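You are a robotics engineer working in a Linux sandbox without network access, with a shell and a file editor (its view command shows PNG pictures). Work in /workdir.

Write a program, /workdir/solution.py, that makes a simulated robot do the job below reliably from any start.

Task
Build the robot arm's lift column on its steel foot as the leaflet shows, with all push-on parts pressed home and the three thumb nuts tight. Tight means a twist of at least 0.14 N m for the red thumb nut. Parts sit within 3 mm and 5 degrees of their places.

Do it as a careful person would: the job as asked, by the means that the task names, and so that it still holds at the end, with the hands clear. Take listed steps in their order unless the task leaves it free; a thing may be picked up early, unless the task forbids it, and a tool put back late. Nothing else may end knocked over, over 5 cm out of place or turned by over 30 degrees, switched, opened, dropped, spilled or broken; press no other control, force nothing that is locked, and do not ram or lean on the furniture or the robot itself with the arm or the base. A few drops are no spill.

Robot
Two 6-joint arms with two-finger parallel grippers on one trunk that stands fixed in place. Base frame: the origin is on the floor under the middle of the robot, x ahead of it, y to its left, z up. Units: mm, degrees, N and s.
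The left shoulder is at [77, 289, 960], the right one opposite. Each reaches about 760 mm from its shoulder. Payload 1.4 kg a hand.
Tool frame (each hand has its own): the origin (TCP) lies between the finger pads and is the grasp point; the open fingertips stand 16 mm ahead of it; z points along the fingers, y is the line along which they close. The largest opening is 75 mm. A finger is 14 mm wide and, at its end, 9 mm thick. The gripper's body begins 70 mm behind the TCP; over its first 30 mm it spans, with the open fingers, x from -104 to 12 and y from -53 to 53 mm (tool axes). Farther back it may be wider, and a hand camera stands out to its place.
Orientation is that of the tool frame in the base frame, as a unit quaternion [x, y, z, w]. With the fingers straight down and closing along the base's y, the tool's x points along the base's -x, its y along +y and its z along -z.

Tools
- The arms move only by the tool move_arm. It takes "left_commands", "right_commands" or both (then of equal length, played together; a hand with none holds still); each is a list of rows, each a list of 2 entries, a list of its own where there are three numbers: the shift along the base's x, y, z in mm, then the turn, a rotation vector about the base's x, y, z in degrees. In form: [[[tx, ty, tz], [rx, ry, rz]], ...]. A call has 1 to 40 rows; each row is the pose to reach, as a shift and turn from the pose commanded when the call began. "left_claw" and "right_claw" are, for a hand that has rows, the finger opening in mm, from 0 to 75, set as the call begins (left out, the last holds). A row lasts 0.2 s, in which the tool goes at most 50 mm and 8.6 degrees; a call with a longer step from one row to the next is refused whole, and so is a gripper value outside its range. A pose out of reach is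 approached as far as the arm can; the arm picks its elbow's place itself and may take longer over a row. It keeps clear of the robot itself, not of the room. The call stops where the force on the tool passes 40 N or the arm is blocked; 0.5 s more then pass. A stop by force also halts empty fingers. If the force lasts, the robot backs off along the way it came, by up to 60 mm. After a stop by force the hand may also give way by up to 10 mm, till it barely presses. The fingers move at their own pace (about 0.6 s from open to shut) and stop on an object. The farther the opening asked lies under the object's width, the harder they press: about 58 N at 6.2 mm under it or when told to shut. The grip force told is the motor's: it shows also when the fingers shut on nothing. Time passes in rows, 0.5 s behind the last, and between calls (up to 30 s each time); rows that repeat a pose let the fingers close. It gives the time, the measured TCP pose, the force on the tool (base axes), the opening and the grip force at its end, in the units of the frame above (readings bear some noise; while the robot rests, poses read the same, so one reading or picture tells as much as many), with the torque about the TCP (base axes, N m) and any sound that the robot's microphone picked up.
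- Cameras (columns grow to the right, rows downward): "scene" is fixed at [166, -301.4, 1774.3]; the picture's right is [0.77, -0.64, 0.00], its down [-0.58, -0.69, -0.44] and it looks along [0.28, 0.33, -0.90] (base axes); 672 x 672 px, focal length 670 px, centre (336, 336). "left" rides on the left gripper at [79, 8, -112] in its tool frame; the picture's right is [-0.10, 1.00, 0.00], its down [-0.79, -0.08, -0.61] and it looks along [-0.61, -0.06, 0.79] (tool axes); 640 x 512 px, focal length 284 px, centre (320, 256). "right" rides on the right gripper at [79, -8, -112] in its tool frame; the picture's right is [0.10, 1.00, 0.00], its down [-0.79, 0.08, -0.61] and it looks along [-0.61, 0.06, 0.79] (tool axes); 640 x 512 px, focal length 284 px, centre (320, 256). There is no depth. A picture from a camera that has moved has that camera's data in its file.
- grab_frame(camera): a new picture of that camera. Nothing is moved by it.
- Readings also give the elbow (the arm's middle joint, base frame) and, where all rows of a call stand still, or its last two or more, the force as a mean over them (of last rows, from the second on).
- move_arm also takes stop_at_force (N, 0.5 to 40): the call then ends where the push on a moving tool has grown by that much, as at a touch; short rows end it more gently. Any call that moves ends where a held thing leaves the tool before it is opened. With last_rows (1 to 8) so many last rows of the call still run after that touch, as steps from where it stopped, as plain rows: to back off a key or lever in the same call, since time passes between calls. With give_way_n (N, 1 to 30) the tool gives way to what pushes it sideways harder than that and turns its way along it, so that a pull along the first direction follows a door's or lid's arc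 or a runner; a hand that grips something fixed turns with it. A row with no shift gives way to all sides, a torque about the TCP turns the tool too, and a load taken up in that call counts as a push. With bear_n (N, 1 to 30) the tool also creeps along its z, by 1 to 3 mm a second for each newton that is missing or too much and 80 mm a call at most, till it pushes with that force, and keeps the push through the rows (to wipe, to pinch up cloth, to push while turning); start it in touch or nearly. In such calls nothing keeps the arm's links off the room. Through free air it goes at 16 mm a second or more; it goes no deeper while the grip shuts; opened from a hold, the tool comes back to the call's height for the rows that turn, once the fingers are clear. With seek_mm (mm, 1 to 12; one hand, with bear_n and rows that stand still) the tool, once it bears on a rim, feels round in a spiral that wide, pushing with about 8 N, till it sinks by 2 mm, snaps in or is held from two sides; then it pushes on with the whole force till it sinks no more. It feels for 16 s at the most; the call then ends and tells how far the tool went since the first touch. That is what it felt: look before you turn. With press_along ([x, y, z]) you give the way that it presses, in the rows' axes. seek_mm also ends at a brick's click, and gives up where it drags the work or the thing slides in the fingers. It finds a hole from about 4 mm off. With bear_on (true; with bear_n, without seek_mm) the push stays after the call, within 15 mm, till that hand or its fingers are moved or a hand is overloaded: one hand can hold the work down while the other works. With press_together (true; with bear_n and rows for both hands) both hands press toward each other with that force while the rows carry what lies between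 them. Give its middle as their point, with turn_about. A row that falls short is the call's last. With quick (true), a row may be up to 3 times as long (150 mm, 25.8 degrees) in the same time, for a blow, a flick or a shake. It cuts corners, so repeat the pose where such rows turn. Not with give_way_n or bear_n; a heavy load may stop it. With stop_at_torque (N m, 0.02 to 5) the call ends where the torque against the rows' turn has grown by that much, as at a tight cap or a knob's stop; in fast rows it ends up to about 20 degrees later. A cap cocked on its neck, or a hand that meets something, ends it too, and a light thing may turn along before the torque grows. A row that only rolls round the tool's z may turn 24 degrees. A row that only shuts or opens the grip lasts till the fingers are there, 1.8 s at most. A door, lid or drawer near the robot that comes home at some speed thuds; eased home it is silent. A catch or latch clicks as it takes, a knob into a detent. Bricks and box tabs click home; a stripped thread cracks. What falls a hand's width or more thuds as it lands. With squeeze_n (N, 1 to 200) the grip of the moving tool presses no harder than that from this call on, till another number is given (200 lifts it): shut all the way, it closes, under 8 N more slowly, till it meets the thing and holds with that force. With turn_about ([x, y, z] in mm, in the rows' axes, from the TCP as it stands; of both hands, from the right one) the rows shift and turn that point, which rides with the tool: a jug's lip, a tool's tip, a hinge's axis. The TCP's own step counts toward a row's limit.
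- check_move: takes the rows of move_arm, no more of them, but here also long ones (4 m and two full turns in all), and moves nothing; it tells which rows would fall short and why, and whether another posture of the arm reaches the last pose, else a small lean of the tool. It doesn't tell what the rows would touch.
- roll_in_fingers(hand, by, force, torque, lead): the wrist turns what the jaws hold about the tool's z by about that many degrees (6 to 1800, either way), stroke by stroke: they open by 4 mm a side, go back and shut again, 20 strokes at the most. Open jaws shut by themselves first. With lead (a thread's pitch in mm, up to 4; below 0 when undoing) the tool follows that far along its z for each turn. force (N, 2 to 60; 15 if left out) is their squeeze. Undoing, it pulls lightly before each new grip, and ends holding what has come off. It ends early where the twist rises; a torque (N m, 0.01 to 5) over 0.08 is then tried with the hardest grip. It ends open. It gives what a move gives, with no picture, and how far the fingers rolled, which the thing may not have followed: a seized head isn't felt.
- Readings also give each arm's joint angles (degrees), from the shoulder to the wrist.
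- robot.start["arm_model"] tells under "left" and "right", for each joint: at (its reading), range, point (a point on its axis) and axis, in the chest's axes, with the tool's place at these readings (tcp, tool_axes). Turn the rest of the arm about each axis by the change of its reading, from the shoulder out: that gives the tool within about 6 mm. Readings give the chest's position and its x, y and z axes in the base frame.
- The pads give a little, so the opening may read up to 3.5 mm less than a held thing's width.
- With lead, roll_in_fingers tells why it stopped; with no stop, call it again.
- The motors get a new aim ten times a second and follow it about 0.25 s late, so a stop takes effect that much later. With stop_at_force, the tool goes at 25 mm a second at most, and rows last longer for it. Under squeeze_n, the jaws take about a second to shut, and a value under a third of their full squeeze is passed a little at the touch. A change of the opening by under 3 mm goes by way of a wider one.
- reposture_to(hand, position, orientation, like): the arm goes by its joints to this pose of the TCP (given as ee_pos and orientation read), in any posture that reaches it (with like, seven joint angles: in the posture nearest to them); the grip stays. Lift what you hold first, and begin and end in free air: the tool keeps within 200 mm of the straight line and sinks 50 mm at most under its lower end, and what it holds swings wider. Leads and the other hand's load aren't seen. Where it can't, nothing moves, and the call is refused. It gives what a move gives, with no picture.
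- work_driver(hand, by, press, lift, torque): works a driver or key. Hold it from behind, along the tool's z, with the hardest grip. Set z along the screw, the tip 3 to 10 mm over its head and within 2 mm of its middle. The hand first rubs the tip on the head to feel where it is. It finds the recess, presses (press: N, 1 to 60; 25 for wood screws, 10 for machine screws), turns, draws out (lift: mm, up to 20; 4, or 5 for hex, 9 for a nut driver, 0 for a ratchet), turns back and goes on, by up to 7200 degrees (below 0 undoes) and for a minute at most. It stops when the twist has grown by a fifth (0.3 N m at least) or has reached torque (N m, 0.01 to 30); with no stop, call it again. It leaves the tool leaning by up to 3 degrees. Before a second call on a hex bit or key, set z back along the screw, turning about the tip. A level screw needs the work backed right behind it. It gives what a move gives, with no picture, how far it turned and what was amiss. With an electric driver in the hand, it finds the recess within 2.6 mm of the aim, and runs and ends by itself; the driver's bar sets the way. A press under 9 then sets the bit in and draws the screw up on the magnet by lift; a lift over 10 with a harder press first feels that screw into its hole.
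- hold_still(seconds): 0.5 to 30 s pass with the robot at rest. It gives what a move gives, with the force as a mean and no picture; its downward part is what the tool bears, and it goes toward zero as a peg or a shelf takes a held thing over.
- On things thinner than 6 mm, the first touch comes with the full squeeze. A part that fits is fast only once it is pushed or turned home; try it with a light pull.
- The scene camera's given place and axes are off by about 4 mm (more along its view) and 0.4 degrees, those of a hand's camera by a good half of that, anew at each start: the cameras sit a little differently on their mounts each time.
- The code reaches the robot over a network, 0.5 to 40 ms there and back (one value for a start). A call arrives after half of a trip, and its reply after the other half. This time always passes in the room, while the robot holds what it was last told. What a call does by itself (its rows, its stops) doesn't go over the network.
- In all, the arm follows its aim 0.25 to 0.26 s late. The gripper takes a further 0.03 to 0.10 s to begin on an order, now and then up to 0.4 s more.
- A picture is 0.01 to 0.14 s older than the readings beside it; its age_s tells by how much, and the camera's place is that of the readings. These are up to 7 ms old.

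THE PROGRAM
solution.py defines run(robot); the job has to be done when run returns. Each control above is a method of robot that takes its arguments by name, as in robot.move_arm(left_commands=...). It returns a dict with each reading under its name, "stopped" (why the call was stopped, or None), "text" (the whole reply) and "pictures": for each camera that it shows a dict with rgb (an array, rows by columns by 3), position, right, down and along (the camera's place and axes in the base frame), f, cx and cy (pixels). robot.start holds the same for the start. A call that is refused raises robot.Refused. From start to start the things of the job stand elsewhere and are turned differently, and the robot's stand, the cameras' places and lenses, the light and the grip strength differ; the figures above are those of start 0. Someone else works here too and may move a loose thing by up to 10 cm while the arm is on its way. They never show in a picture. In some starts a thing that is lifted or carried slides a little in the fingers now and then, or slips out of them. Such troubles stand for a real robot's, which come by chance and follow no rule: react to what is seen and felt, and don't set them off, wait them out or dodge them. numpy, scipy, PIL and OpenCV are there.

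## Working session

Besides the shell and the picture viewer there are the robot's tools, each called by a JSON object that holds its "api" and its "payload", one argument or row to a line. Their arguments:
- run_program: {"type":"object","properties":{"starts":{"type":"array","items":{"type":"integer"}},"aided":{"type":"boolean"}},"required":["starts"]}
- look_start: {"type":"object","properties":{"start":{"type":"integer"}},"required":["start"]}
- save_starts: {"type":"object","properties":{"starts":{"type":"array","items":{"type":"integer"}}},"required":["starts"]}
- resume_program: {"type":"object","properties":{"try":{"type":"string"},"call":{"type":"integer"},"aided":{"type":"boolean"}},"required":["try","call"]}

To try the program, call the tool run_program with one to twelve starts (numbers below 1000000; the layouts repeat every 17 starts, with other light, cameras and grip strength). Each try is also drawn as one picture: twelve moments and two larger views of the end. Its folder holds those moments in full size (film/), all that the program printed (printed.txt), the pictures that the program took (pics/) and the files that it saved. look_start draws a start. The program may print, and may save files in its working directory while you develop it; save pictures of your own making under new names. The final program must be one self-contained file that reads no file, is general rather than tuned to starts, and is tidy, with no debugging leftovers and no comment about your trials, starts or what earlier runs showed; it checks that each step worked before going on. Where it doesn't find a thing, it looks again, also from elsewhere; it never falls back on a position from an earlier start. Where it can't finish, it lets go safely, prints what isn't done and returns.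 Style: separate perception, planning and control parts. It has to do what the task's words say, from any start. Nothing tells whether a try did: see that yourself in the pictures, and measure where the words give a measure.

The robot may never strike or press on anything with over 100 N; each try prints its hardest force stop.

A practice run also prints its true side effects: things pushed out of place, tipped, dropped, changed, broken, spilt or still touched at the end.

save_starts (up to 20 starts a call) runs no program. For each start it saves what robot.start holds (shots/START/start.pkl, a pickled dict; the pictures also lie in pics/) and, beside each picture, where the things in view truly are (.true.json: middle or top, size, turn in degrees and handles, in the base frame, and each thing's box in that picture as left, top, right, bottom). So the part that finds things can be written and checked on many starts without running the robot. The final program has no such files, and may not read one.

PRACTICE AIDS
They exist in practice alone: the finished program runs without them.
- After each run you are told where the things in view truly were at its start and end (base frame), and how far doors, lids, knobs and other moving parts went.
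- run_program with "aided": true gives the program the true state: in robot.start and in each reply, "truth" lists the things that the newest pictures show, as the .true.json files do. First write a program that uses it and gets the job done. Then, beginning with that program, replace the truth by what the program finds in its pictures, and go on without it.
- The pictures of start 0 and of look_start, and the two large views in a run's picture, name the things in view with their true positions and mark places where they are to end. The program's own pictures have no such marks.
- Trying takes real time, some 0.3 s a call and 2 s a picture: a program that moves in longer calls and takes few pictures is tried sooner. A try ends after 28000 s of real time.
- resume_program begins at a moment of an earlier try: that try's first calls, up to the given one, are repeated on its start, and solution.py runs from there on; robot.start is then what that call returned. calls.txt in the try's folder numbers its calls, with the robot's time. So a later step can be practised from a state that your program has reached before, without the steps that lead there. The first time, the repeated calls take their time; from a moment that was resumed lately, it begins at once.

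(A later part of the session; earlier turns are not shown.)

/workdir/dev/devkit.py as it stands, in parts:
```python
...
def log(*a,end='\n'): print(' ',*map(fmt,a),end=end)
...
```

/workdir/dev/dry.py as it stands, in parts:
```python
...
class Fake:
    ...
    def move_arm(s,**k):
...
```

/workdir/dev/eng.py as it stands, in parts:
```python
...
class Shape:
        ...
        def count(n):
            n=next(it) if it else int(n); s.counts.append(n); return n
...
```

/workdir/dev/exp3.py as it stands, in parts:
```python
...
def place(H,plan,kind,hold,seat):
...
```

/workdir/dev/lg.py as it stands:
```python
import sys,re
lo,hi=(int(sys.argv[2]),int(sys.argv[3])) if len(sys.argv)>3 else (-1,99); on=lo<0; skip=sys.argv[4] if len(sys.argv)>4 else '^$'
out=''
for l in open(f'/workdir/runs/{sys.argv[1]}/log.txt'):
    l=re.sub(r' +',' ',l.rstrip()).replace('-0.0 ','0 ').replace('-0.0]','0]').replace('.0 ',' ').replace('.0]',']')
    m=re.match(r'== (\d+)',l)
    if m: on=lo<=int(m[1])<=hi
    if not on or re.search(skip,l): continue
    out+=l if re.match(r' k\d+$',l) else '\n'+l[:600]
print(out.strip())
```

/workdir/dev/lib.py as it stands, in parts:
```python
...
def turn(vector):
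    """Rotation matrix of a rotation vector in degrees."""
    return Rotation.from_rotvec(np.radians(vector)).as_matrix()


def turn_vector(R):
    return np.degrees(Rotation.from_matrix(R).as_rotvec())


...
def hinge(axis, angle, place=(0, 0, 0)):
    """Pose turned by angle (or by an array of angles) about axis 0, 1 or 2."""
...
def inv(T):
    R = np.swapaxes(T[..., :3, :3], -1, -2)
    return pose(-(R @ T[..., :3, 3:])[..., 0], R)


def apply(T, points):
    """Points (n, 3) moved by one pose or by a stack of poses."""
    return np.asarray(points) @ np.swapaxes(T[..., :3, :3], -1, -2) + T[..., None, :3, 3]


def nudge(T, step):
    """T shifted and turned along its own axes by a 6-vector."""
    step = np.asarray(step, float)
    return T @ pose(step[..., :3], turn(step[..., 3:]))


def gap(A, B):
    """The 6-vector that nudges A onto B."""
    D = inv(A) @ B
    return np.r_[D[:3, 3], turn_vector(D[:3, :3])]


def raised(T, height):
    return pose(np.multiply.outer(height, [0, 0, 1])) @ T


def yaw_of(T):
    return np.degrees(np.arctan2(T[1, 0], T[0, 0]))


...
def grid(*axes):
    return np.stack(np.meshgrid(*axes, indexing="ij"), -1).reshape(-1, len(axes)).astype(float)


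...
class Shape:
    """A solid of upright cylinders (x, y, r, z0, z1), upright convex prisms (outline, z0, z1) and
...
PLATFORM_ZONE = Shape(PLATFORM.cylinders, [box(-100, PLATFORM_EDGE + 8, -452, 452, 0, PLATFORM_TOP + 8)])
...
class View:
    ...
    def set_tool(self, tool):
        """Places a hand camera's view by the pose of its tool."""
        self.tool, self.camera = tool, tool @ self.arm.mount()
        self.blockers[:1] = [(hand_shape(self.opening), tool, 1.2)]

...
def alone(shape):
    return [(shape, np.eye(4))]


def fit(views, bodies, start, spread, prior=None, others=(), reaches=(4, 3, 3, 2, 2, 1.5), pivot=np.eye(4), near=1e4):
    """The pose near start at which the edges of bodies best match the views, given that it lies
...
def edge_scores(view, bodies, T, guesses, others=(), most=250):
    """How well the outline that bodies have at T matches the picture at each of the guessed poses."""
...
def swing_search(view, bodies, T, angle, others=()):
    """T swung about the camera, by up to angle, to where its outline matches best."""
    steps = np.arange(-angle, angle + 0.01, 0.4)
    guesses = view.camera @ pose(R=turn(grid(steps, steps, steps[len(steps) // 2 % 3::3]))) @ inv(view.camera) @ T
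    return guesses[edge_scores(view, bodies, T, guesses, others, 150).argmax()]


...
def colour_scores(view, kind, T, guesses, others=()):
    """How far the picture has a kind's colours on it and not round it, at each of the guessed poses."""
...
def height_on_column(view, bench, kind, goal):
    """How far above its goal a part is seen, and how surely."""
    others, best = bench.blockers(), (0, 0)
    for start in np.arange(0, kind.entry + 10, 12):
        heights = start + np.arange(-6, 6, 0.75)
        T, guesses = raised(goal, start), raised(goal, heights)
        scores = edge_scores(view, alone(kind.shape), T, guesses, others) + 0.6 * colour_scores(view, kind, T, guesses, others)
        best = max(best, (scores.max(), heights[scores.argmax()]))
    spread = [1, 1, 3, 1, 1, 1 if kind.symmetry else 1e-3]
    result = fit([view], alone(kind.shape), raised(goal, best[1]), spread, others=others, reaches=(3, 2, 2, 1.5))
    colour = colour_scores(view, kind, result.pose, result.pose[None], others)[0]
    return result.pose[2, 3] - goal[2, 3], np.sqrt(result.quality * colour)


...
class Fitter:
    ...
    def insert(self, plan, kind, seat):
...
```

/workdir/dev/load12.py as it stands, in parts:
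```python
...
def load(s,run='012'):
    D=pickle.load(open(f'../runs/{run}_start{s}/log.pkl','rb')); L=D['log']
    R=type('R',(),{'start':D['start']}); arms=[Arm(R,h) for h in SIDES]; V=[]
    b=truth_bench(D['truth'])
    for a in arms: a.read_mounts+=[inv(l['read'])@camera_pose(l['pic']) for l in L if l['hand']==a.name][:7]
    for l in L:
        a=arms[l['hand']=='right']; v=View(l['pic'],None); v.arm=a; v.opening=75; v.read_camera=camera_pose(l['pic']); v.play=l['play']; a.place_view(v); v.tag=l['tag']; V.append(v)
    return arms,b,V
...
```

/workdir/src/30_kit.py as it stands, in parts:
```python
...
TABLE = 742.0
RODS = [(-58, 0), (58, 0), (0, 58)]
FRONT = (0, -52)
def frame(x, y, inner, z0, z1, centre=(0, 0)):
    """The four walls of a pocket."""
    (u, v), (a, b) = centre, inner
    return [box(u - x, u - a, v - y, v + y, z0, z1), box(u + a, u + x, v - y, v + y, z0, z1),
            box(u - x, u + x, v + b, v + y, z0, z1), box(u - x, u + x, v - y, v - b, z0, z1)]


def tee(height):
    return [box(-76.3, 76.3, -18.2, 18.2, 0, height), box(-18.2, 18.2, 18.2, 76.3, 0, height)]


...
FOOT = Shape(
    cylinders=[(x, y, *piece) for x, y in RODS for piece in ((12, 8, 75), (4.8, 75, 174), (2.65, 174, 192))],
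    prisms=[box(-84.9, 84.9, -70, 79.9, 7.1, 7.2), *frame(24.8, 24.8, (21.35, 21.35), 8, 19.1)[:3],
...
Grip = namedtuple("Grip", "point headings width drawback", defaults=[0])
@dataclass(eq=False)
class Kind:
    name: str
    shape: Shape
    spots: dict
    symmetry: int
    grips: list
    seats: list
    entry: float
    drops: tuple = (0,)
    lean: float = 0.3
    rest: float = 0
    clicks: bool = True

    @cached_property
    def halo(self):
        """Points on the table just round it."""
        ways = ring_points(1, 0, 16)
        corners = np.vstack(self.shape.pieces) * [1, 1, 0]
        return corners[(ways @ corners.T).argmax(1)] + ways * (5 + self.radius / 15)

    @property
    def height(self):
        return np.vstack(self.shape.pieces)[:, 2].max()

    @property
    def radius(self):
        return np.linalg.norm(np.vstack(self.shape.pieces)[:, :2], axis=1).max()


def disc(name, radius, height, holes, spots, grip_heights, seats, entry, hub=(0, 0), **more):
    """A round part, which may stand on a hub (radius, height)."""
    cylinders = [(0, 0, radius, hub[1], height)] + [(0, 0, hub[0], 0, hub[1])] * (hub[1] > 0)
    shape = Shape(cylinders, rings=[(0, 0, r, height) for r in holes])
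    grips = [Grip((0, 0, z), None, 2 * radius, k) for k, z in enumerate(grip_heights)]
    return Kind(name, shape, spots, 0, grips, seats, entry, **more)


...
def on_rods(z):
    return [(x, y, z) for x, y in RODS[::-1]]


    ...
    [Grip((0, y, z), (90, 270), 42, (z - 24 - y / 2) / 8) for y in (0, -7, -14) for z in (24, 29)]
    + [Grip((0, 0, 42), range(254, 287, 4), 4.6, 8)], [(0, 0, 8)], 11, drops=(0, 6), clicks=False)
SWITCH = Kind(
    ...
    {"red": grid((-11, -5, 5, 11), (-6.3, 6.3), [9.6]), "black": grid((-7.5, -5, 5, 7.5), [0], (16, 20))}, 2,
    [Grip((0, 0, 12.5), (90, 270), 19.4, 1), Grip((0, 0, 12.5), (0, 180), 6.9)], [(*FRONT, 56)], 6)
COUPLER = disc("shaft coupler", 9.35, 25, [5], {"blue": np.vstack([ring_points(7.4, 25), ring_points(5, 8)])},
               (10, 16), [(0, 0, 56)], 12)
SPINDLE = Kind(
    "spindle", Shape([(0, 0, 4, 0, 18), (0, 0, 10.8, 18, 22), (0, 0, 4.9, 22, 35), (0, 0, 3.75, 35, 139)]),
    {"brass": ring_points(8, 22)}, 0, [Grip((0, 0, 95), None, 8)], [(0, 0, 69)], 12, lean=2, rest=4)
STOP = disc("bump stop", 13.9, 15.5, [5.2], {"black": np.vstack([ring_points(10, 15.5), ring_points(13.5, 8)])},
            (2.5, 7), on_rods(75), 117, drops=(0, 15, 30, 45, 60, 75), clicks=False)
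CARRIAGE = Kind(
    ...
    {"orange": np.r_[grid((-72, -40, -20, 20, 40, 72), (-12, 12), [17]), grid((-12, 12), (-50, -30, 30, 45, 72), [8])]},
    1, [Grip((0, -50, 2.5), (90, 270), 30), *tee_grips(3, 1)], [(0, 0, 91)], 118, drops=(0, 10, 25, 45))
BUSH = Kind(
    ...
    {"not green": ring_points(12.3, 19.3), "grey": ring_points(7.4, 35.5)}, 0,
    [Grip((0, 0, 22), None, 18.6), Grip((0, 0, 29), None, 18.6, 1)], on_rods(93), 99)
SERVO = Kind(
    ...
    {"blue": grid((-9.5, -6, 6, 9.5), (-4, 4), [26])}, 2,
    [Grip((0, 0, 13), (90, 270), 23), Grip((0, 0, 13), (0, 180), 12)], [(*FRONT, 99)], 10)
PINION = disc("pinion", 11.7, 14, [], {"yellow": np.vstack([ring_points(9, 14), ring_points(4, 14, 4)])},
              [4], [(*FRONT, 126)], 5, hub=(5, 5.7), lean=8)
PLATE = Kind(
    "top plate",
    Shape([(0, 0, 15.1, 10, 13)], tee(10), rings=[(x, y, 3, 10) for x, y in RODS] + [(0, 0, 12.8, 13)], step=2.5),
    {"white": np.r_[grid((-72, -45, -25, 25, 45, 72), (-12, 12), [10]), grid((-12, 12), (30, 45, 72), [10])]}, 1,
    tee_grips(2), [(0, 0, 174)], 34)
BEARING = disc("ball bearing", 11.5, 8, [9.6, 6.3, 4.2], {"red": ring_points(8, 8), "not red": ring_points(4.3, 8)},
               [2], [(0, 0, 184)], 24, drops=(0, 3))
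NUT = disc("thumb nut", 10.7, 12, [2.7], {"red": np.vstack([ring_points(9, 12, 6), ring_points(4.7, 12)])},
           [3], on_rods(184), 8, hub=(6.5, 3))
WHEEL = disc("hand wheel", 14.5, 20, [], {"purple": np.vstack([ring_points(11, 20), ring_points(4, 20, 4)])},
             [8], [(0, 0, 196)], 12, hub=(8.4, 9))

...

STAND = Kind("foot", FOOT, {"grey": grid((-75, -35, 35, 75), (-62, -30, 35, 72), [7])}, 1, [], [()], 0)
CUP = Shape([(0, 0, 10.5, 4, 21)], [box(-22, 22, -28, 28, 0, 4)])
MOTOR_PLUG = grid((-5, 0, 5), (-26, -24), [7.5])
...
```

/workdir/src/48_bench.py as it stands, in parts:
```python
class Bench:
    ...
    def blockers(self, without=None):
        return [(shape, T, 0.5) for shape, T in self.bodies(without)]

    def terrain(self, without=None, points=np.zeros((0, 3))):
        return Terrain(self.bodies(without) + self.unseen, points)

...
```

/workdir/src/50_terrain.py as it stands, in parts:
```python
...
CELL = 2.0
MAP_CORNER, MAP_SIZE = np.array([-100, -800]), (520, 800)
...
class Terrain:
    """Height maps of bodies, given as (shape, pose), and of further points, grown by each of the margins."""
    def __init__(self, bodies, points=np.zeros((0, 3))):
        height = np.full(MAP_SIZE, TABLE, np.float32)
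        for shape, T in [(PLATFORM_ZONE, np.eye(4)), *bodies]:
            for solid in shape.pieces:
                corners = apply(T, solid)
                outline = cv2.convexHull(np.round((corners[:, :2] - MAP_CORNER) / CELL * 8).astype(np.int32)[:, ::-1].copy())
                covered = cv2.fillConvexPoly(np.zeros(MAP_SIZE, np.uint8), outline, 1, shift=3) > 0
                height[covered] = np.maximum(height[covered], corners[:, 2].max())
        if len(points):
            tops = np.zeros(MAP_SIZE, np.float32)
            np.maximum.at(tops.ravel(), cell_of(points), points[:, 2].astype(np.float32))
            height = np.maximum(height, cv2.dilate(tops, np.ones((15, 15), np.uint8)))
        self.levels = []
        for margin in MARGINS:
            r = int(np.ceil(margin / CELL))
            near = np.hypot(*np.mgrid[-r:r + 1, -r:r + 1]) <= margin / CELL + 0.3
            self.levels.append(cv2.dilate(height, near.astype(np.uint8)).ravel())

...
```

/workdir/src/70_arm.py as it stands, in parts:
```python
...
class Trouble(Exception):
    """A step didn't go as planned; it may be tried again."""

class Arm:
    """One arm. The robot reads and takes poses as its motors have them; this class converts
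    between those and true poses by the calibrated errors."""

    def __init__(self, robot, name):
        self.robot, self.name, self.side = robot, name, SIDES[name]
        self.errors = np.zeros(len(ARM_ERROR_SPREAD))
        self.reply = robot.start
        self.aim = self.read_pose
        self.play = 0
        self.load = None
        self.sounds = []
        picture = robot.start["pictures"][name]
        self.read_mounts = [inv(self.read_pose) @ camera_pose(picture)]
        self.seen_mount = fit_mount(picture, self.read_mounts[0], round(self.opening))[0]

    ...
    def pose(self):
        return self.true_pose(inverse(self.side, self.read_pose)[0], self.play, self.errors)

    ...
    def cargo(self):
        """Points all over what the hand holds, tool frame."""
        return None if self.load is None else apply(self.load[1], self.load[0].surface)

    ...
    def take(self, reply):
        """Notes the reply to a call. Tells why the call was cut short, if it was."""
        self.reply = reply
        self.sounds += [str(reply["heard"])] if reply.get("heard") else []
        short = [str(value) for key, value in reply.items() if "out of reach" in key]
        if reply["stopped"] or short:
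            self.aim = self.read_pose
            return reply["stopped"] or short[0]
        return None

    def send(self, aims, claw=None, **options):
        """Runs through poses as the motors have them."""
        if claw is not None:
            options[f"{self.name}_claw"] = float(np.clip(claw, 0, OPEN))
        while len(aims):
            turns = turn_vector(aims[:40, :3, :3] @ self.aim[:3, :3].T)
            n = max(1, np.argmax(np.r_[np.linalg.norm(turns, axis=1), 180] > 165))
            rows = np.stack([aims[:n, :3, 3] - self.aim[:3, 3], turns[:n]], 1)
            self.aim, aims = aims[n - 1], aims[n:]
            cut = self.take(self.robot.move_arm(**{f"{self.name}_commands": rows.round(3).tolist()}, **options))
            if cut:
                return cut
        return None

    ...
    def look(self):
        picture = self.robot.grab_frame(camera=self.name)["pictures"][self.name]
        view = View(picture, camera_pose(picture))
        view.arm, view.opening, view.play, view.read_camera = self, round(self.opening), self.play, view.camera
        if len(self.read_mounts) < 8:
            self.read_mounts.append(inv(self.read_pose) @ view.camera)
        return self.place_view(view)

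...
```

View /workdir/tmp/l.png

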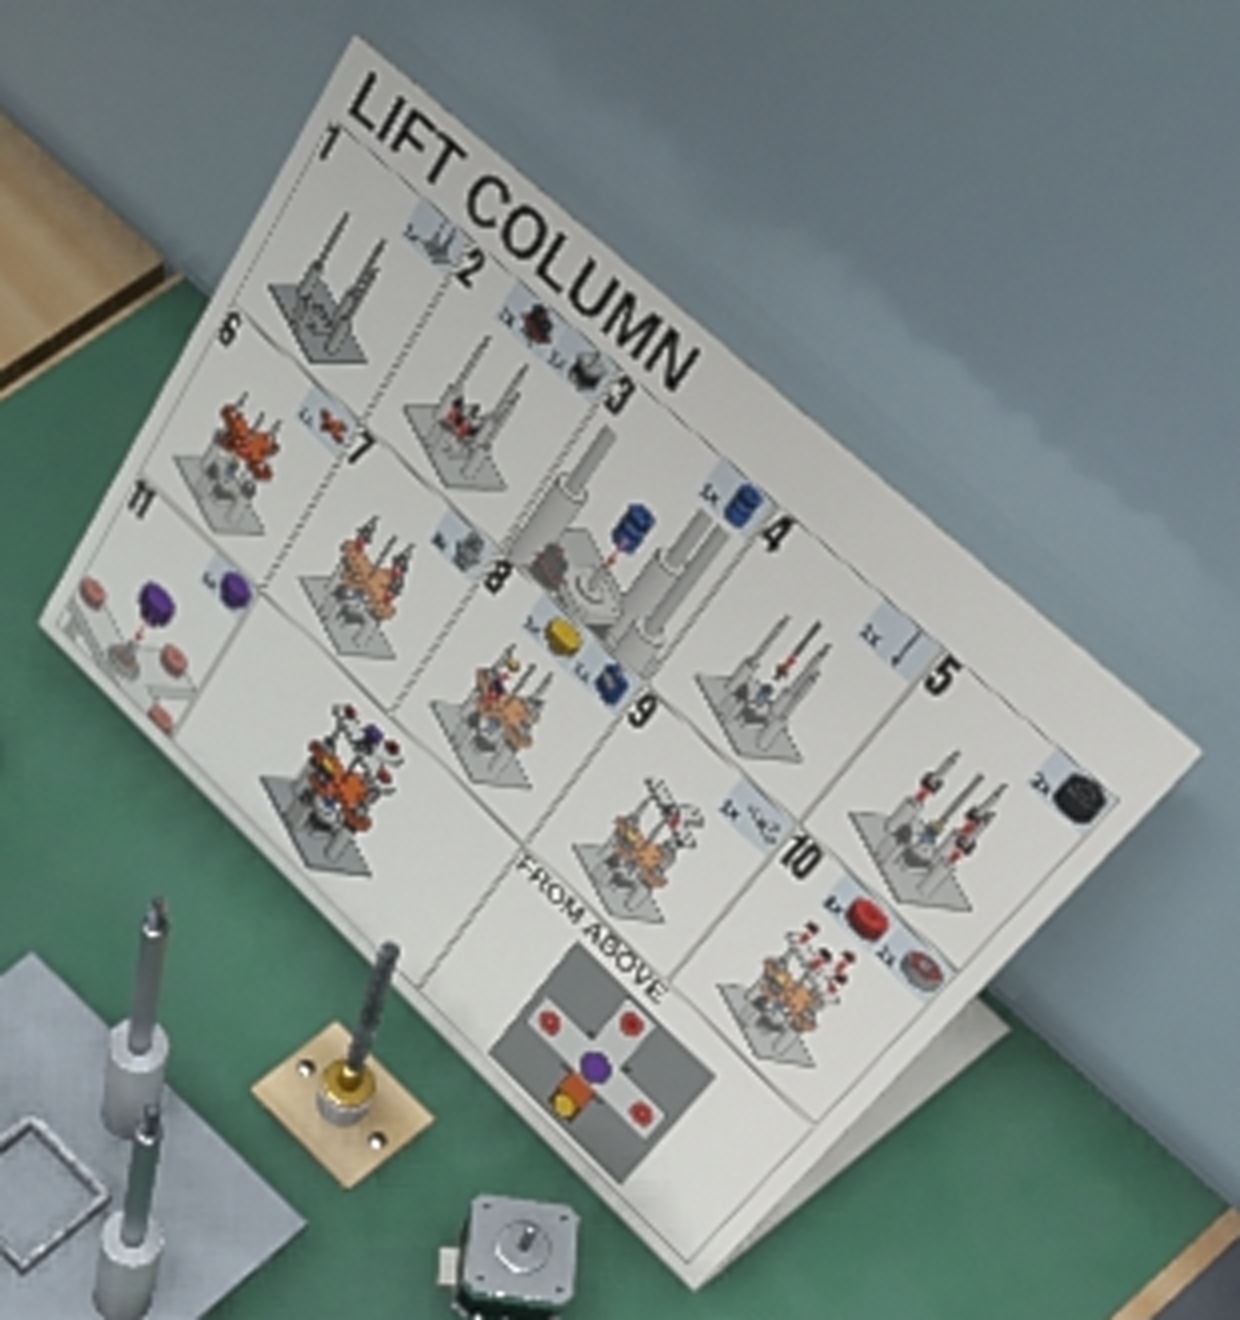

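```bash
cd /workdir; cp -r src tmp/src_old; cat tmp/o1.txt tmp/o2.txt; python - <<'EOF'
import re
def sub(path, a, b, n=1):
    s=open(path).read(); assert s.count(a)>=1, (path,a); assert n==0 or s.count(a)==n,(path,a,s.count(a)); open(path,'w').write(s.replace(a,b))
k='src/30_kit.py'
sub(k,'''class Kind:
    name: str''','''class Kind:
    """A kind of part. spots: points of it by their colour. symmetry: in how many turns it looks the
    same (0: it is round). seats: where it is to end, in the foot's frame. gates: the heights above
    its seat at which it may meet a rim. drops: heights from which it may be left to slide home.
    lean and rest: how far it may lean, and how high it rests, before it is taken."""
    name: str''')
sub(k,'''    entry: float
    drops: tuple = (0,)
    lean: float = 0.3
    rest: float = 0
    clicks: bool = True
''','''    gates: tuple
    joint: str = "slides"
    drops: tuple = (0,)
    lean: float = 0.3
    rest: float = 0

    @property
    def entry(self):
        return self.gates[0]
''')
sub(k,'''    @property
    def height(self):
        return np.vstack(self.shape.pieces)[:, 2].max()

    @property
    def radius''','''    @cached_property
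    def radius''')
sub(k,'grip_heights, seats, entry, hub','grip_heights, seats, gates, hub')
sub(k,'grips, seats, entry, **more)','grips, seats, gates, **more)')
sub(k,'[(0, 0, 8)], 11, drops=(0, 6), clicks=False)','[(0, 0, 8)], (11,), drops=(0, 6))')
sub(k,'[(*FRONT, 56)], 6)','[(*FRONT, 56)], (6,), "clicks")')
sub(k,'[(0, 0, 56)], 12)','[(0, 0, 56)], (12,), joint="clicks")')
sub(k,'[(0, 0, 69)], 12, lean=2','[(0, 0, 69)], (12,), "clicks", lean=2')
sub(k,'on_rods(75), 117, drops=(0, 15, 30, 45, 60, 75), clicks=False)','on_rods(75), (117, 100), drops=(0, 15, 30, 45, 60, 75))')
sub(k,'[(0, 0, 91)], 118, drops','[(0, 0, 91)], (118, 13), drops')
sub(k,'[Grip((0, 0, 22), None, 18.6), Grip((0, 0, 29), None, 18.6, 1)], on_rods(93), 99)','[Grip((0, 0, 24), None, 18.6), Grip((0, 0, 29), None, 18.6, 1)], on_rods(93), (99, 82, 16))')
sub(k,'[(*FRONT, 99)], 10)','[(*FRONT, 99)], (10,), "clicks")')
sub(k,'[(*FRONT, 126)], 5, hub=(5, 5.7), lean=8)','[(*FRONT, 126)], (5,), hub=(5, 5.7), joint="clicks", lean=8)')
sub(k,'Shape([(0, 0, 15.1, 10, 13)], tee(10), rings=[(x, y, 3, 10) for x, y in RODS] + [(0, 0, 12.8, 13)], step=2.5)',
      'Shape([(0, 0, 14.8, 10, 14)], tee(10), rings=[(x, y, 3, 10) for x, y in RODS] + [(0, 0, 12.6, 14)], step=2.5)')
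sub(k,'[(0, 0, 174)], 34)','[(0, 0, 175)], (33, 17))')
sub(k,'[(0, 0, 184)], 24, drops=(0, 3))','[(0, 0, 185)], (23,), drops=(0, 3))')
sub(k,'on_rods(184), 8, hub=(6.5, 3))','on_rods(185), (7,), hub=(6.5, 3), joint="screws")')
sub(k,'[(0, 0, 196)], 12, hub=(8.4, 9))','[(0, 0, 196)], (12,), hub=(8.4, 9), joint="clicks")')
sub(k,'1, [], [()], 0)','1, [], [], ())')
sub(k,'CUP = Shape','SPINDLE_SWAY = Shape([(0, 0, 8, 0, 142)])\nTHREAD_LENGTH, THREAD_PITCH = 5.3, 1.0\nCUP = Shape')
sub(k,'''    @cached_property
    def radius''','''    @cached_property
    def height(self):
        return np.vstack(self.shape.pieces)[:, 2].max()

    @cached_property
    def radius''')
sub(k,'((12, 8, 75), (4.8, 75, 174), (2.65, 174, 192))','((12, 8, 75), (4.8, 75, 174.5), (2.65, 174.5, 192))')

t='src/50_terrain.py'
sub(t,'''        for shape, T in [(PLATFORM_ZONE, np.eye(4)), *bodies]:
            for solid in shape.pieces:
                corners = apply(T, solid)
                outline = cv2.convexHull(np.round((corners[:, :2] - MAP_CORNER) / CELL * 8).astype(np.int32)[:, ::-1].copy())
                covered = cv2.fillConvexPoly(np.zeros(MAP_SIZE, np.uint8), outline, 1, shift=3) > 0
                height[covered] = np.maximum(height[covered], corners[:, 2].max())
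''','''        solids = [apply(T, solid) for shape, T in [(PLATFORM_ZONE, np.eye(4)), *bodies] for solid in shape.pieces]
        for corners in sorted(solids, key=lambda corners: corners[:, 2].max()):
            outline = np.round((corners[:, :2] - MAP_CORNER) / CELL * 8).astype(np.int32)[:, ::-1].copy()
            cv2.fillConvexPoly(height, cv2.convexHull(outline), max(corners[:, 2].max(), TABLE), shift=3)
''')
b='src/48_bench.py'
sub(b,'''        return Terrain(self.bodies(without) + self.unseen, points)''','''        sway = [(SPINDLE_SWAY, thing.pose) for thing in self.loose if thing.kind is SPINDLE and thing is not without]
        return Terrain(self.bodies(without) + sway + self.unseen, points)''')

a='src/70_arm.py'
sub(a,'''class Arm:
''','''class Slipped(Trouble):
    """The held part has left the hand."""


@dataclass
class Load:
    """What a hand holds: the thing as it lay, its width between the pads, and its pose in the tool
    frame, as it was gripped and as it was last seen."""
    thing: Thing
    width: float
    gripped: np.ndarray
    place: np.ndarray


class Arm:
''')
sub(a,'apply(self.load[1], self.load[0].surface)','apply(self.load.place, self.load.thing.kind.shape.surface)')
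sub(a,'''        self.reply = reply
        self.sounds += [str(reply["heard"])] if reply.get("heard") else []
        short = [str(value) for key, value in reply.items() if "out of reach" in key]
        if reply["stopped"] or short:
            self.aim = self.read_pose
            return reply["stopped"] or short[0]
        return None
''','''        self.reply = reply
        self.listen(reply)
        cut = reply["stopped"] or next((str(value) for key, value in reply.items() if "out of reach" in key), None)
        if cut:
            self.aim = self.read_pose
        if self.load and ("left the tool" in str(cut) or not self.grips(self.load.width - 2, 5)):
            self.load = None
            raise Slipped("it slipped out of the fingers")
        return cut

    def listen(self, reply):
        self.sounds += str(reply.get("heard") or "")

    @property
    def clicked(self):
        return "snap" in self.sounds or "click" in self.sounds

    def grips(self, width, within=3.5):
        """Whether the shut jaws have something of about this width between them."""
        return abs(self.opening + 1 - width) < within and self.opening > 1.5
''')
sub(a,'self.sounds = []','self.sounds = ""')
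sub(a,'''            self.aim, aims = aims[n - 1], aims[n:]
            cut = self.take(self.robot.move_arm(**{f"{self.name}_commands": rows.round(3).tolist()}, **options))
''','''            try:
                reply = self.robot.move_arm(**{f"{self.name}_commands": rows.round(3).tolist()}, **options)
            except self.robot.Refused as refusal:
                raise Trouble(f"a move was refused: {refusal}") from refusal
            self.aim, aims = aims[n - 1], aims[n:]
            cut = self.take(reply)
''')
sub(a,'''        picture = self.robot.grab_frame(camera=self.name)["pictures"][self.name]
''','''        reply = self.robot.grab_frame(camera=self.name)
        self.listen(reply)
        picture = reply["pictures"][self.name]
''')
EOF
cat > src/49_sight.py <<'EOF'
def anchor(view, bench, place, others=()):
    """Corrects a view's pose by the column's edges, above all by those near a place. Returns the fit's quality."""
    pivot = pose(apply(inv(bench.foot), [place])[0])
    start = swing_search(view, bench.built, bench.foot, 2, others)
    result = fit([view], bench.built, start, [3, 3, 3, 0.6, 0.6, 0.6], bench.foot, others, pivot=pivot, near=70)
    if result.quality > 0.3:
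        view.set_tool(bench.foot @ inv(result.pose) @ view.tool)
    return result.quality


def squared_up(place, planned, point):
    """A part's pose in the tool frame once the pads have centred a point of it and set it square to them."""
    R = turn(turn_vector(place[:3, :3] @ planned[:3, :3].T) * [0, 1, 0]) @ planned[:3, :3]
    return pose(apply(place, [point])[0] * [1, 0, 1] - R @ point, R)


SLIDES = np.insert(grid(np.arange(-8, 8.1), [0], np.arange(-8, 8.1), [0], np.arange(-16, 17, 4)), 5, 0, axis=1)


def fit_held(views, bench, kind, gripped):
    """The fit of a held part, given its pose in the tool frame as it was gripped, and whether it has
    slid since. The first view is the holding hand's own; a second tells how far from that the part is."""
    bodies, others, hold = alone(kind.shape), bench.blockers(), inv(gripped)
    expected, pads = views[0].tool @ gripped, hinge(2, yaw_of(hold) + 180, apply(hold, [(0, 0, 10)])[0])

    def match(start, spread):
        spread = np.array([*spread, 0.5 if kind.symmetry else 1e-3])
        result = fit(views[:1], bodies, start, spread, None, others, (7, 5, 4, 3, 2, 1.5), pads)
        if len(views) > 1:
            ray, steps = result.pose[:3, 3] - views[0].camera[:3, 3], np.arange(-7, 7.1, 0.5)
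            guesses = pose(steps[:, None] * ray / np.linalg.norm(ray)) @ result.pose
            scores = edge_scores(views[1], bodies, result.pose, guesses, others) * (1 - steps ** 2 / 200)
            result = fit(views, bodies, guesses[scores.argmax()], spread, start, others, (3, 2, 2, 1.5), pads)
        return result

    firm = match(expected, (1.5, 0.8, 2, 0.4, 0.7))
    slides = nudge(expected @ pads, SLIDES) @ inv(pads)
    scores = sum(edge_scores(view, bodies, firm.pose, slides, others, 150) for view in views)
    slid = match(slides[(scores * (1 - (SLIDES ** 2 / [900, 1, 900, 1, 3000, 1]).sum(1))).argmax()], (2, 0.8, 2, 0.4, 4))
    log("held", firm.quality, gap(expected @ pads, firm.pose @ pads), "slid", slid.quality, gap(expected @ pads, slid.pose @ pads))  #dev
    return (slid, True) if slid.quality > firm.quality + 0.07 else (firm, False)


def height_on_column(views, bench, kind, goal):
    """How far above its goal a part is seen, and how surely."""
    others, bodies, best = bench.blockers(), alone(kind.shape), (-1, 0)
    for start in np.arange(4, kind.entry + 10, 10):
        heights = start + np.arange(-5, 5, 0.7)
        T, guesses = raised(goal, start), raised(goal, heights)
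        scores = sum(edge_scores(view, bodies, T, guesses, others) + 0.6 * colour_scores(view, kind, T, guesses, others)
                     for view in views)
        best = max(best, (scores.max(), heights[scores.argmax()]))
    spread = [1, 1, 2, 1, 1, 1.5 if kind.symmetry else 1e-3]
    result = fit(views, bodies, raised(goal, best[1]), spread, others=others, reaches=(3, 2, 2, 1.5))
    colour = max(colour_scores(view, kind, result.pose, result.pose[None], others)[0] for view in views)
    log("on column", best[1], gap(goal, result.pose), result.quality, colour, result.edges)  #dev
    return result.pose[2, 3] - goal[2, 3], np.sqrt(result.quality * colour)
EOF
```

```text
S 2: moto Rl8 r60; swit Rr45 l32; coup r56; spin r45; stop l45 d60; stop r45 d30; stop l-21; carr l-21; bear l60 m13; bear r32; bear r51; serv r39; pini r39; plat l45; bear l45 d3; nut r39; nut r32; nut r45; | calls 442 t 713 cpu 68
S 5: moto r-15 d6 SHAFT; swit r32; coup r-5; spin r24; stop r-21; stop r-21; stop r45 d30; carr r16 d45; bear r32; bear r39; bear r-18; serv r8; pini r8; plat l32; bear r16 d3; nut r8; nut l16; nut r32; | calls 415 t 664 cpu 73
S 9: moto Rl16 r-21; swit r32; coup r-21; spin l8; stop l8 d45; stop r-26; stop l-21; carr l-26; bear l-18; bear r32; bear l-18; serv r-10; pini r32; plat l8; bear l0 d3; nut l8; nut l0; nut r45; | calls 441 t 722 cpu 85
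S 12: moto Rl16 l-18; swit l-5; coup Rr0 l-5; spin r32; stop r-21; S 3: moto Rr16 r-5 m11 d6 SHAFT; swit Rr-10 r24; coup r0; spin r8; stop l8 d60; stop r-21; stop r16 d60; carr l-18 d45; bear r-18; bear r39; bear r-15; serv r8; pini l-5; plat l8 ERR no free way @pick>pick>park>travel; bear r16 d3; nut l8; nut r8; nut l32; | calls 409 t 677 cpu 102
S 4: moto Rl8 l-18 d6 SHAFT; swit r32; coup r-15; spin r8; stop r-21; stop r-21; stop l8 d60; carr r8 d45; bear r-18; bear r-18; bear l32; serv r32; pini r0; plat l16; bear r8 d3; nut r16; nut l24; nut l32; | calls 424 t 699 cpu 93
S 10: moto l51 m16; swit r32; coup r-15; spin r16; stop l-21; stop r16 d60; stop l-21; carr l16 d45; bear r24; bear r45; bear l32; serv Rl0 l32; pini l0; plat l32; bear r16 d3; nut r16; 
```

```bash
cd /workdir/dev; python lg.py 022_start4 0 0 | cut -c1-420 | head -30; python lg.py 022_start0 0 0 | cut -c1-300 | head -12;  cat ../tmp/o1.txt; echo; cat ../tmp/o2.txt
```

```text
== 0 stepper motor (0, 0, 8) call 37 t 88.4 cpu 45
 plan False right merit 13.9 tilt -18 grip (0,0,24) 42 drop 0 heading 130.0
 pick fit 0.74 [-5.1 2.7 1.4 -1] k1
 hold [0.7 -3.4 -0.2 0.9 0.5 0.3]
 shut c43 F [5.9 3.3 -2] w 41.6
ERR Trouble('the right arm was stopped: stopped in row 1 (right hand): the held thing left the tool; the commanded pose is now the measured one') run:2016 > fit_part:1865 > set_down:1755 > travel:1548
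S 2: moto Rl8 r60; swit Rr45 l32; coup r56; spin r45; stop l45 d60; stop r45 d30; stop l-21; carr l-21; bear l60 m13; bear r32; bear r51; serv r39; pini r39; plat l45; bear l45 d3; nut r39; nut r32; nut r45; | calls 442 t 713 cpu 68
S 5: moto r-15 d6 SHAFT; swit r32; coup r-5; spin r24; stop r-21; stop r-21; stop r45 d30; carr r16 d45; bear r32; bear r39; bear r-18; serv r8; pini r8; plat l32; bear r16 d3; nut r8; nut l16; nut r32; | calls 415 t 664 cpu 73
S 9: moto Rl16 r-21; swit r32; coup r-21; spin l8; stop l8 d45; stop r-26; stop l-21; carr l-26; bear l-18; bear r32; bear l-18; serv r-10; pini r32; plat l8; bear l0 d3; nut l8; nut l0; nut r45; | calls 441 t 722 cpu 85
S 12: moto Rl16 l-18; swit l-5; coup Rr0 l-5; spin r32; stop r-21; stop l16 d60; stop r16 d60; carr l8 d45; bear r-21; bear l32; bear r45; serv Rl0 ERR no free way @pick>pick>park>travel; 
S 3: moto Rr16 r-5 m11 d6 SHAFT; swit Rr-10 r24; coup r0; spin r8; stop l8 d60; stop r-21; stop r16 d60; carr l-18 d45; bear r-18; bear r39; bear r-15; serv r8; pini l-5; plat l8 ERR no free way @pick>pick>park>travel; bear r16 d3; nut l8; nut r8; nut l32; | calls 409 t 677 cpu 102
S 4: moto Rl8 l-18 d6 SHAFT; swit r32; coup r-15; spin r8; stop r-21; stop r-21; stop l8 d60; carr r8 d45; bear r-18; bear r-18; bear l32; serv r32; pini r0; plat l16; bear r8 d3; nut r16; nut l24; nut l32; | calls 424 t 699 cpu 93
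S 10: moto l51 m16; swit r32; coup r-15; spin r16; stop l-21; stop r16 d60; stop l-21; carr l16 d45; bear r24; bear r45; bear l32; serv Rl0 l32; pini l0; plat l32; bear r16 d3; nut r16; nut r8; nut r24; | calls 421 t 683 cpu 70
S 16: moto r-21 m19 d6 SHAFT; swit r32; coup r-15; spin r24; stop r-21; 
```

```bash
cd /workdir/runs; grep -l "(0,0,42)" */log.txt */printed.txt; cd ../dev; for r in $(cd ../runs; grep -l "(0,0,42)" */log.txt | cut -d/ -f1); do echo $r; python lg.py $r 0 0 | cut -c1-520 | head -24; done
```

```text
014_start44/log.txt
016_start0/log.txt
016_start2/log.txt
020_start10/log.txt
014_start44
== 0 stepper motor (0, 0, 8) call 33 t 75 cpu 35
 plan True left merit 26 tilt 56 grip (0,0,42) 4.6 drop 0 heading 0.29
 pick fit 0.73 394 [1 -0.6 -1.5 0 0.3 0.4] k1
 shut c38 F [-0.1 0.7 0.4] w 4.1
 anchor 0.66 543 [-0.3 0.3 -0.7] held 0.63 270 [-0.1 3.5 -0.3 0.3 0.2 -0.3] k2
 off [0.4 6 24.7 1.2 0.6 -0.7]
 anchor 0.68 547 [0.4 0.8 -1.1] held 0.63 249 [-0.4 0.2 0.1 0.5 0.2 1.7] k3
 off [-1.4 0.4 15.2 0.2 0.3 2.2]
 down to 10.1 c49 d [2.8 -3.2] F [-1.9 1.2 1.1] w 4.1 stopped in row 4 (left hand): the force on the too
 sought to 6.1 c50 d [1.9 -1.3] F [-2.4 1 8] w 4.1
 clock: 118.0
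left_ee_pos: [334.3, 7.9, 813.6]
left_orientation: [-0.003, 0.865, -0.023, 0.501]
left_contact_force: [-2.4, 1.0, 8]
left_mean force: [-1.94, 1.14, 6.63]
left_wrist_torque: [-0.15, 0.06, -0.06]
left_grip_width: 4.1
left_gripper_force: 58.7
left_joint angles: [61.9, 25.3, 0.0, 134.4, -21.2, 138.5, 43]
left_elbow: [122.6, 183.2, 1198.9]
left hand out of reach, approached as far as t
 down to 7.9 c51 d [0.1 -1.7] F [-0.6 0 2.8] w 4.1 stopped in row 3 (left hand): the force on the too
 sought to 4.3 c52 d [-2.1 -0.4] F [-3.6 2.8 11.9] w 4.1
 clock: 136.1
016_start0
== 0 stepper motor (0, 0, 8) call 52 t 134.9 cpu 94
 plan False right merit 10.6 tilt -21 grip (0,0,42) 4.6 drop 0 heading 130.0
 pick fit 0.75 275 [-1.8 1.1 -0.3 -0.2 -0.7 0.7] k1
 shut c60 F [0.6 -0.3 -0.3] w 3.9
 set down c64 F [1.1 0.1 2] w 3.9 stopped in row 7 (right hand): the force on the to
 plan True left merit 26.4 tilt 56 grip (0,0,42) 4.6 drop 0 heading 1.92
 pick fit 0.68 362 [3.1 0.5 0.5 0.3 -0.1 -3.2] k2
 shut c74 F [-2.9 3.3 -0.4] w 3.8
 anchor 0.62 545 [0.1 1.3 -0.5] held 0.27 287 [-0.5 -2.5 0.7 -1.5 0 0.5] k3
 off [0.7 -0.7 29.2 0.6 1.3 -0.6]
 anchor 0.54 554 [0.3 1.7 0.2] held 0.28 267 [0.6 1.5 -0.3 -0.5 -1 3.7] k4
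 off [-0.1 2.8 18.9 1.2 -0.4 0.3]
 down to 18.1 c85 d [2.6 -0.2] F [-1.5 1.2 0.9] w 3.8 stopped in row 3 (left hand): the force on the too
 sought to 15.6 c86 d [2.8 0.3] F [-1.7 -0.1 7] w 4.0
 {"left joints allow a turn about the tool's z of": '[150.0, -80]', 'the left tool went since the first touch': '[-0.2, -1.2, -0.4]'}
 down to 18.4 c87 d [2.6 -1.1] F [-0.1 -1.6 1.1] w 4 stopped in row 3 (left hand): the force on the too
 sought to 14 c88 d [-1.1 -4.2] F [2.4 0.7 6.4] w 4.0
 {"left joints allow a turn about the tool's z of": '[150.0, -80]', 'the left tool went since the first touch': '[-1.5, 0.4, -2.1]'}
 down to 15.8 c89 d [2.3 1.6] F [0.4 1 1.8] w 4 stopped in row 4 (left hand): the force on the too
 sought to 12.5 c90 d [-0.8 -0.1] F [2.9 2.6 7.4] w 4.0
 {"left joints allow a turn about the tool's z of": '[150.0, -80]', 'the left tool went since the first touch': '[-2.0, 0.8, -1.3]'}
 down to 14.7 c91 d [3.4 1.9] F [-1.7 1 2.7] w 4 stopped in row 7 (left hand): the force on the too
 sought to 12.6 c92 d [2.2 -0.5] F [1.8 -1.2 6.2] w 4.0
 {"left joints allow a turn about the tool's z of": '[150.0, -80]', 'the left tool went since the first touch': '[-0.2, -1.2, -0.1]'}
016_start2
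== 0 stepper motor (0, 0, 8) call 40 t 93.4 cpu 47
 plan False left merit 20.5 tilt 0 grip (0,-4,25) 42 drop 0 heading -150.0
 pick fit 0.78 372 [-0.9 0.5 -0.4 -0.3 -0.3 0.6] k1
 shut c47 F [-3.7 1 1] w 41.4
 set down c52 F [1.3 -2.1 0.7] w 41.4 stopped in row 3 (left hand): the force on the too
 plan True right merit 26.4 tilt 56 grip (0,0,42) 4.6 drop 0 heading 2.5
 pick fit 0.69 400 [0.4 1.1 -1 -0.5 -0.3 -1.3] k2
 shut c62 F [-0.4 -0.4 0.5] w 4.1
 anchor 0.74 547 [1 -0.5 0.7] held 0.68 288 [0.2 2 -0.8 1.2 -0.2 1.1] k3
 off [-0.9 3.5 24.7 1.5 -1.1 1.6]
 anchor 0.75 520 [1.3 -0.8 0.4] held 0.72 264 [0 -0.2 0 -0.1 0 0.2] k4
 off [0.2 -0.1 15.2 -0.3 0.1 -0.1]
 down to 8.6 c73 d [1.6 0.8] F [4.7 3.2 -5.5] w 4.1 stopped in row 4 (right hand): the force on the to
 sought to -5.2 c74 d [0.4 -0.3] F [-0.8 -1.7 9.3] w 4.1
 {"right joints allow a turn about the tool's z of": '[80.0, -150]', 'the right tool went since the first touch': '[-0.4, -1.3, -0.3]'}
 pressed to -8.5 c75 d [2.3 -1.2] F [-10.6 -2.3 20.1] w 4.1
 anchor 0.65 461 [0.9 1.1 6.5] held 0.00 0 [0 0 0 0 0 0] k5
 off [-0.2 9 -0.7 7.3 0.4 -1.8] truth (([-0.4 0.5],[8 68],0,0))
 seen at (-0.58,0.00) truth (([-0.4 0.5],[8 68],0,0)) k6
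020_start10
== 0 stepper motor (0, 0, 8) call 41 t 99 cpu 44
 plan False left merit 16.6 tilt 8 grip (0,0,24) 42 drop 0 heading -50.0
 pick fit 0.74 [0.8 0.3 -0.2 -0.4] k1
 hold [0.5 0.2 1.5 0.1 0.9 -0.3]
 shut c46 F [1.7 -0.2 1.1] w 41.6
 set down c50 F [1.5 -2.4 -0.4] w 41.6 stopped in row 3 (left hand): the force on the too
 plan True right merit 21.6 tilt -21 grip (0,0,42) 4.6 drop 0 heading 164.3
ERR Trouble("the right arm was stopped: row 26 (row 26: the arm would meet the robot's body; short by 8 mm and 0 degrees)") run:1970 > fit_part:1852 > pick:1721 > travel:1541
```

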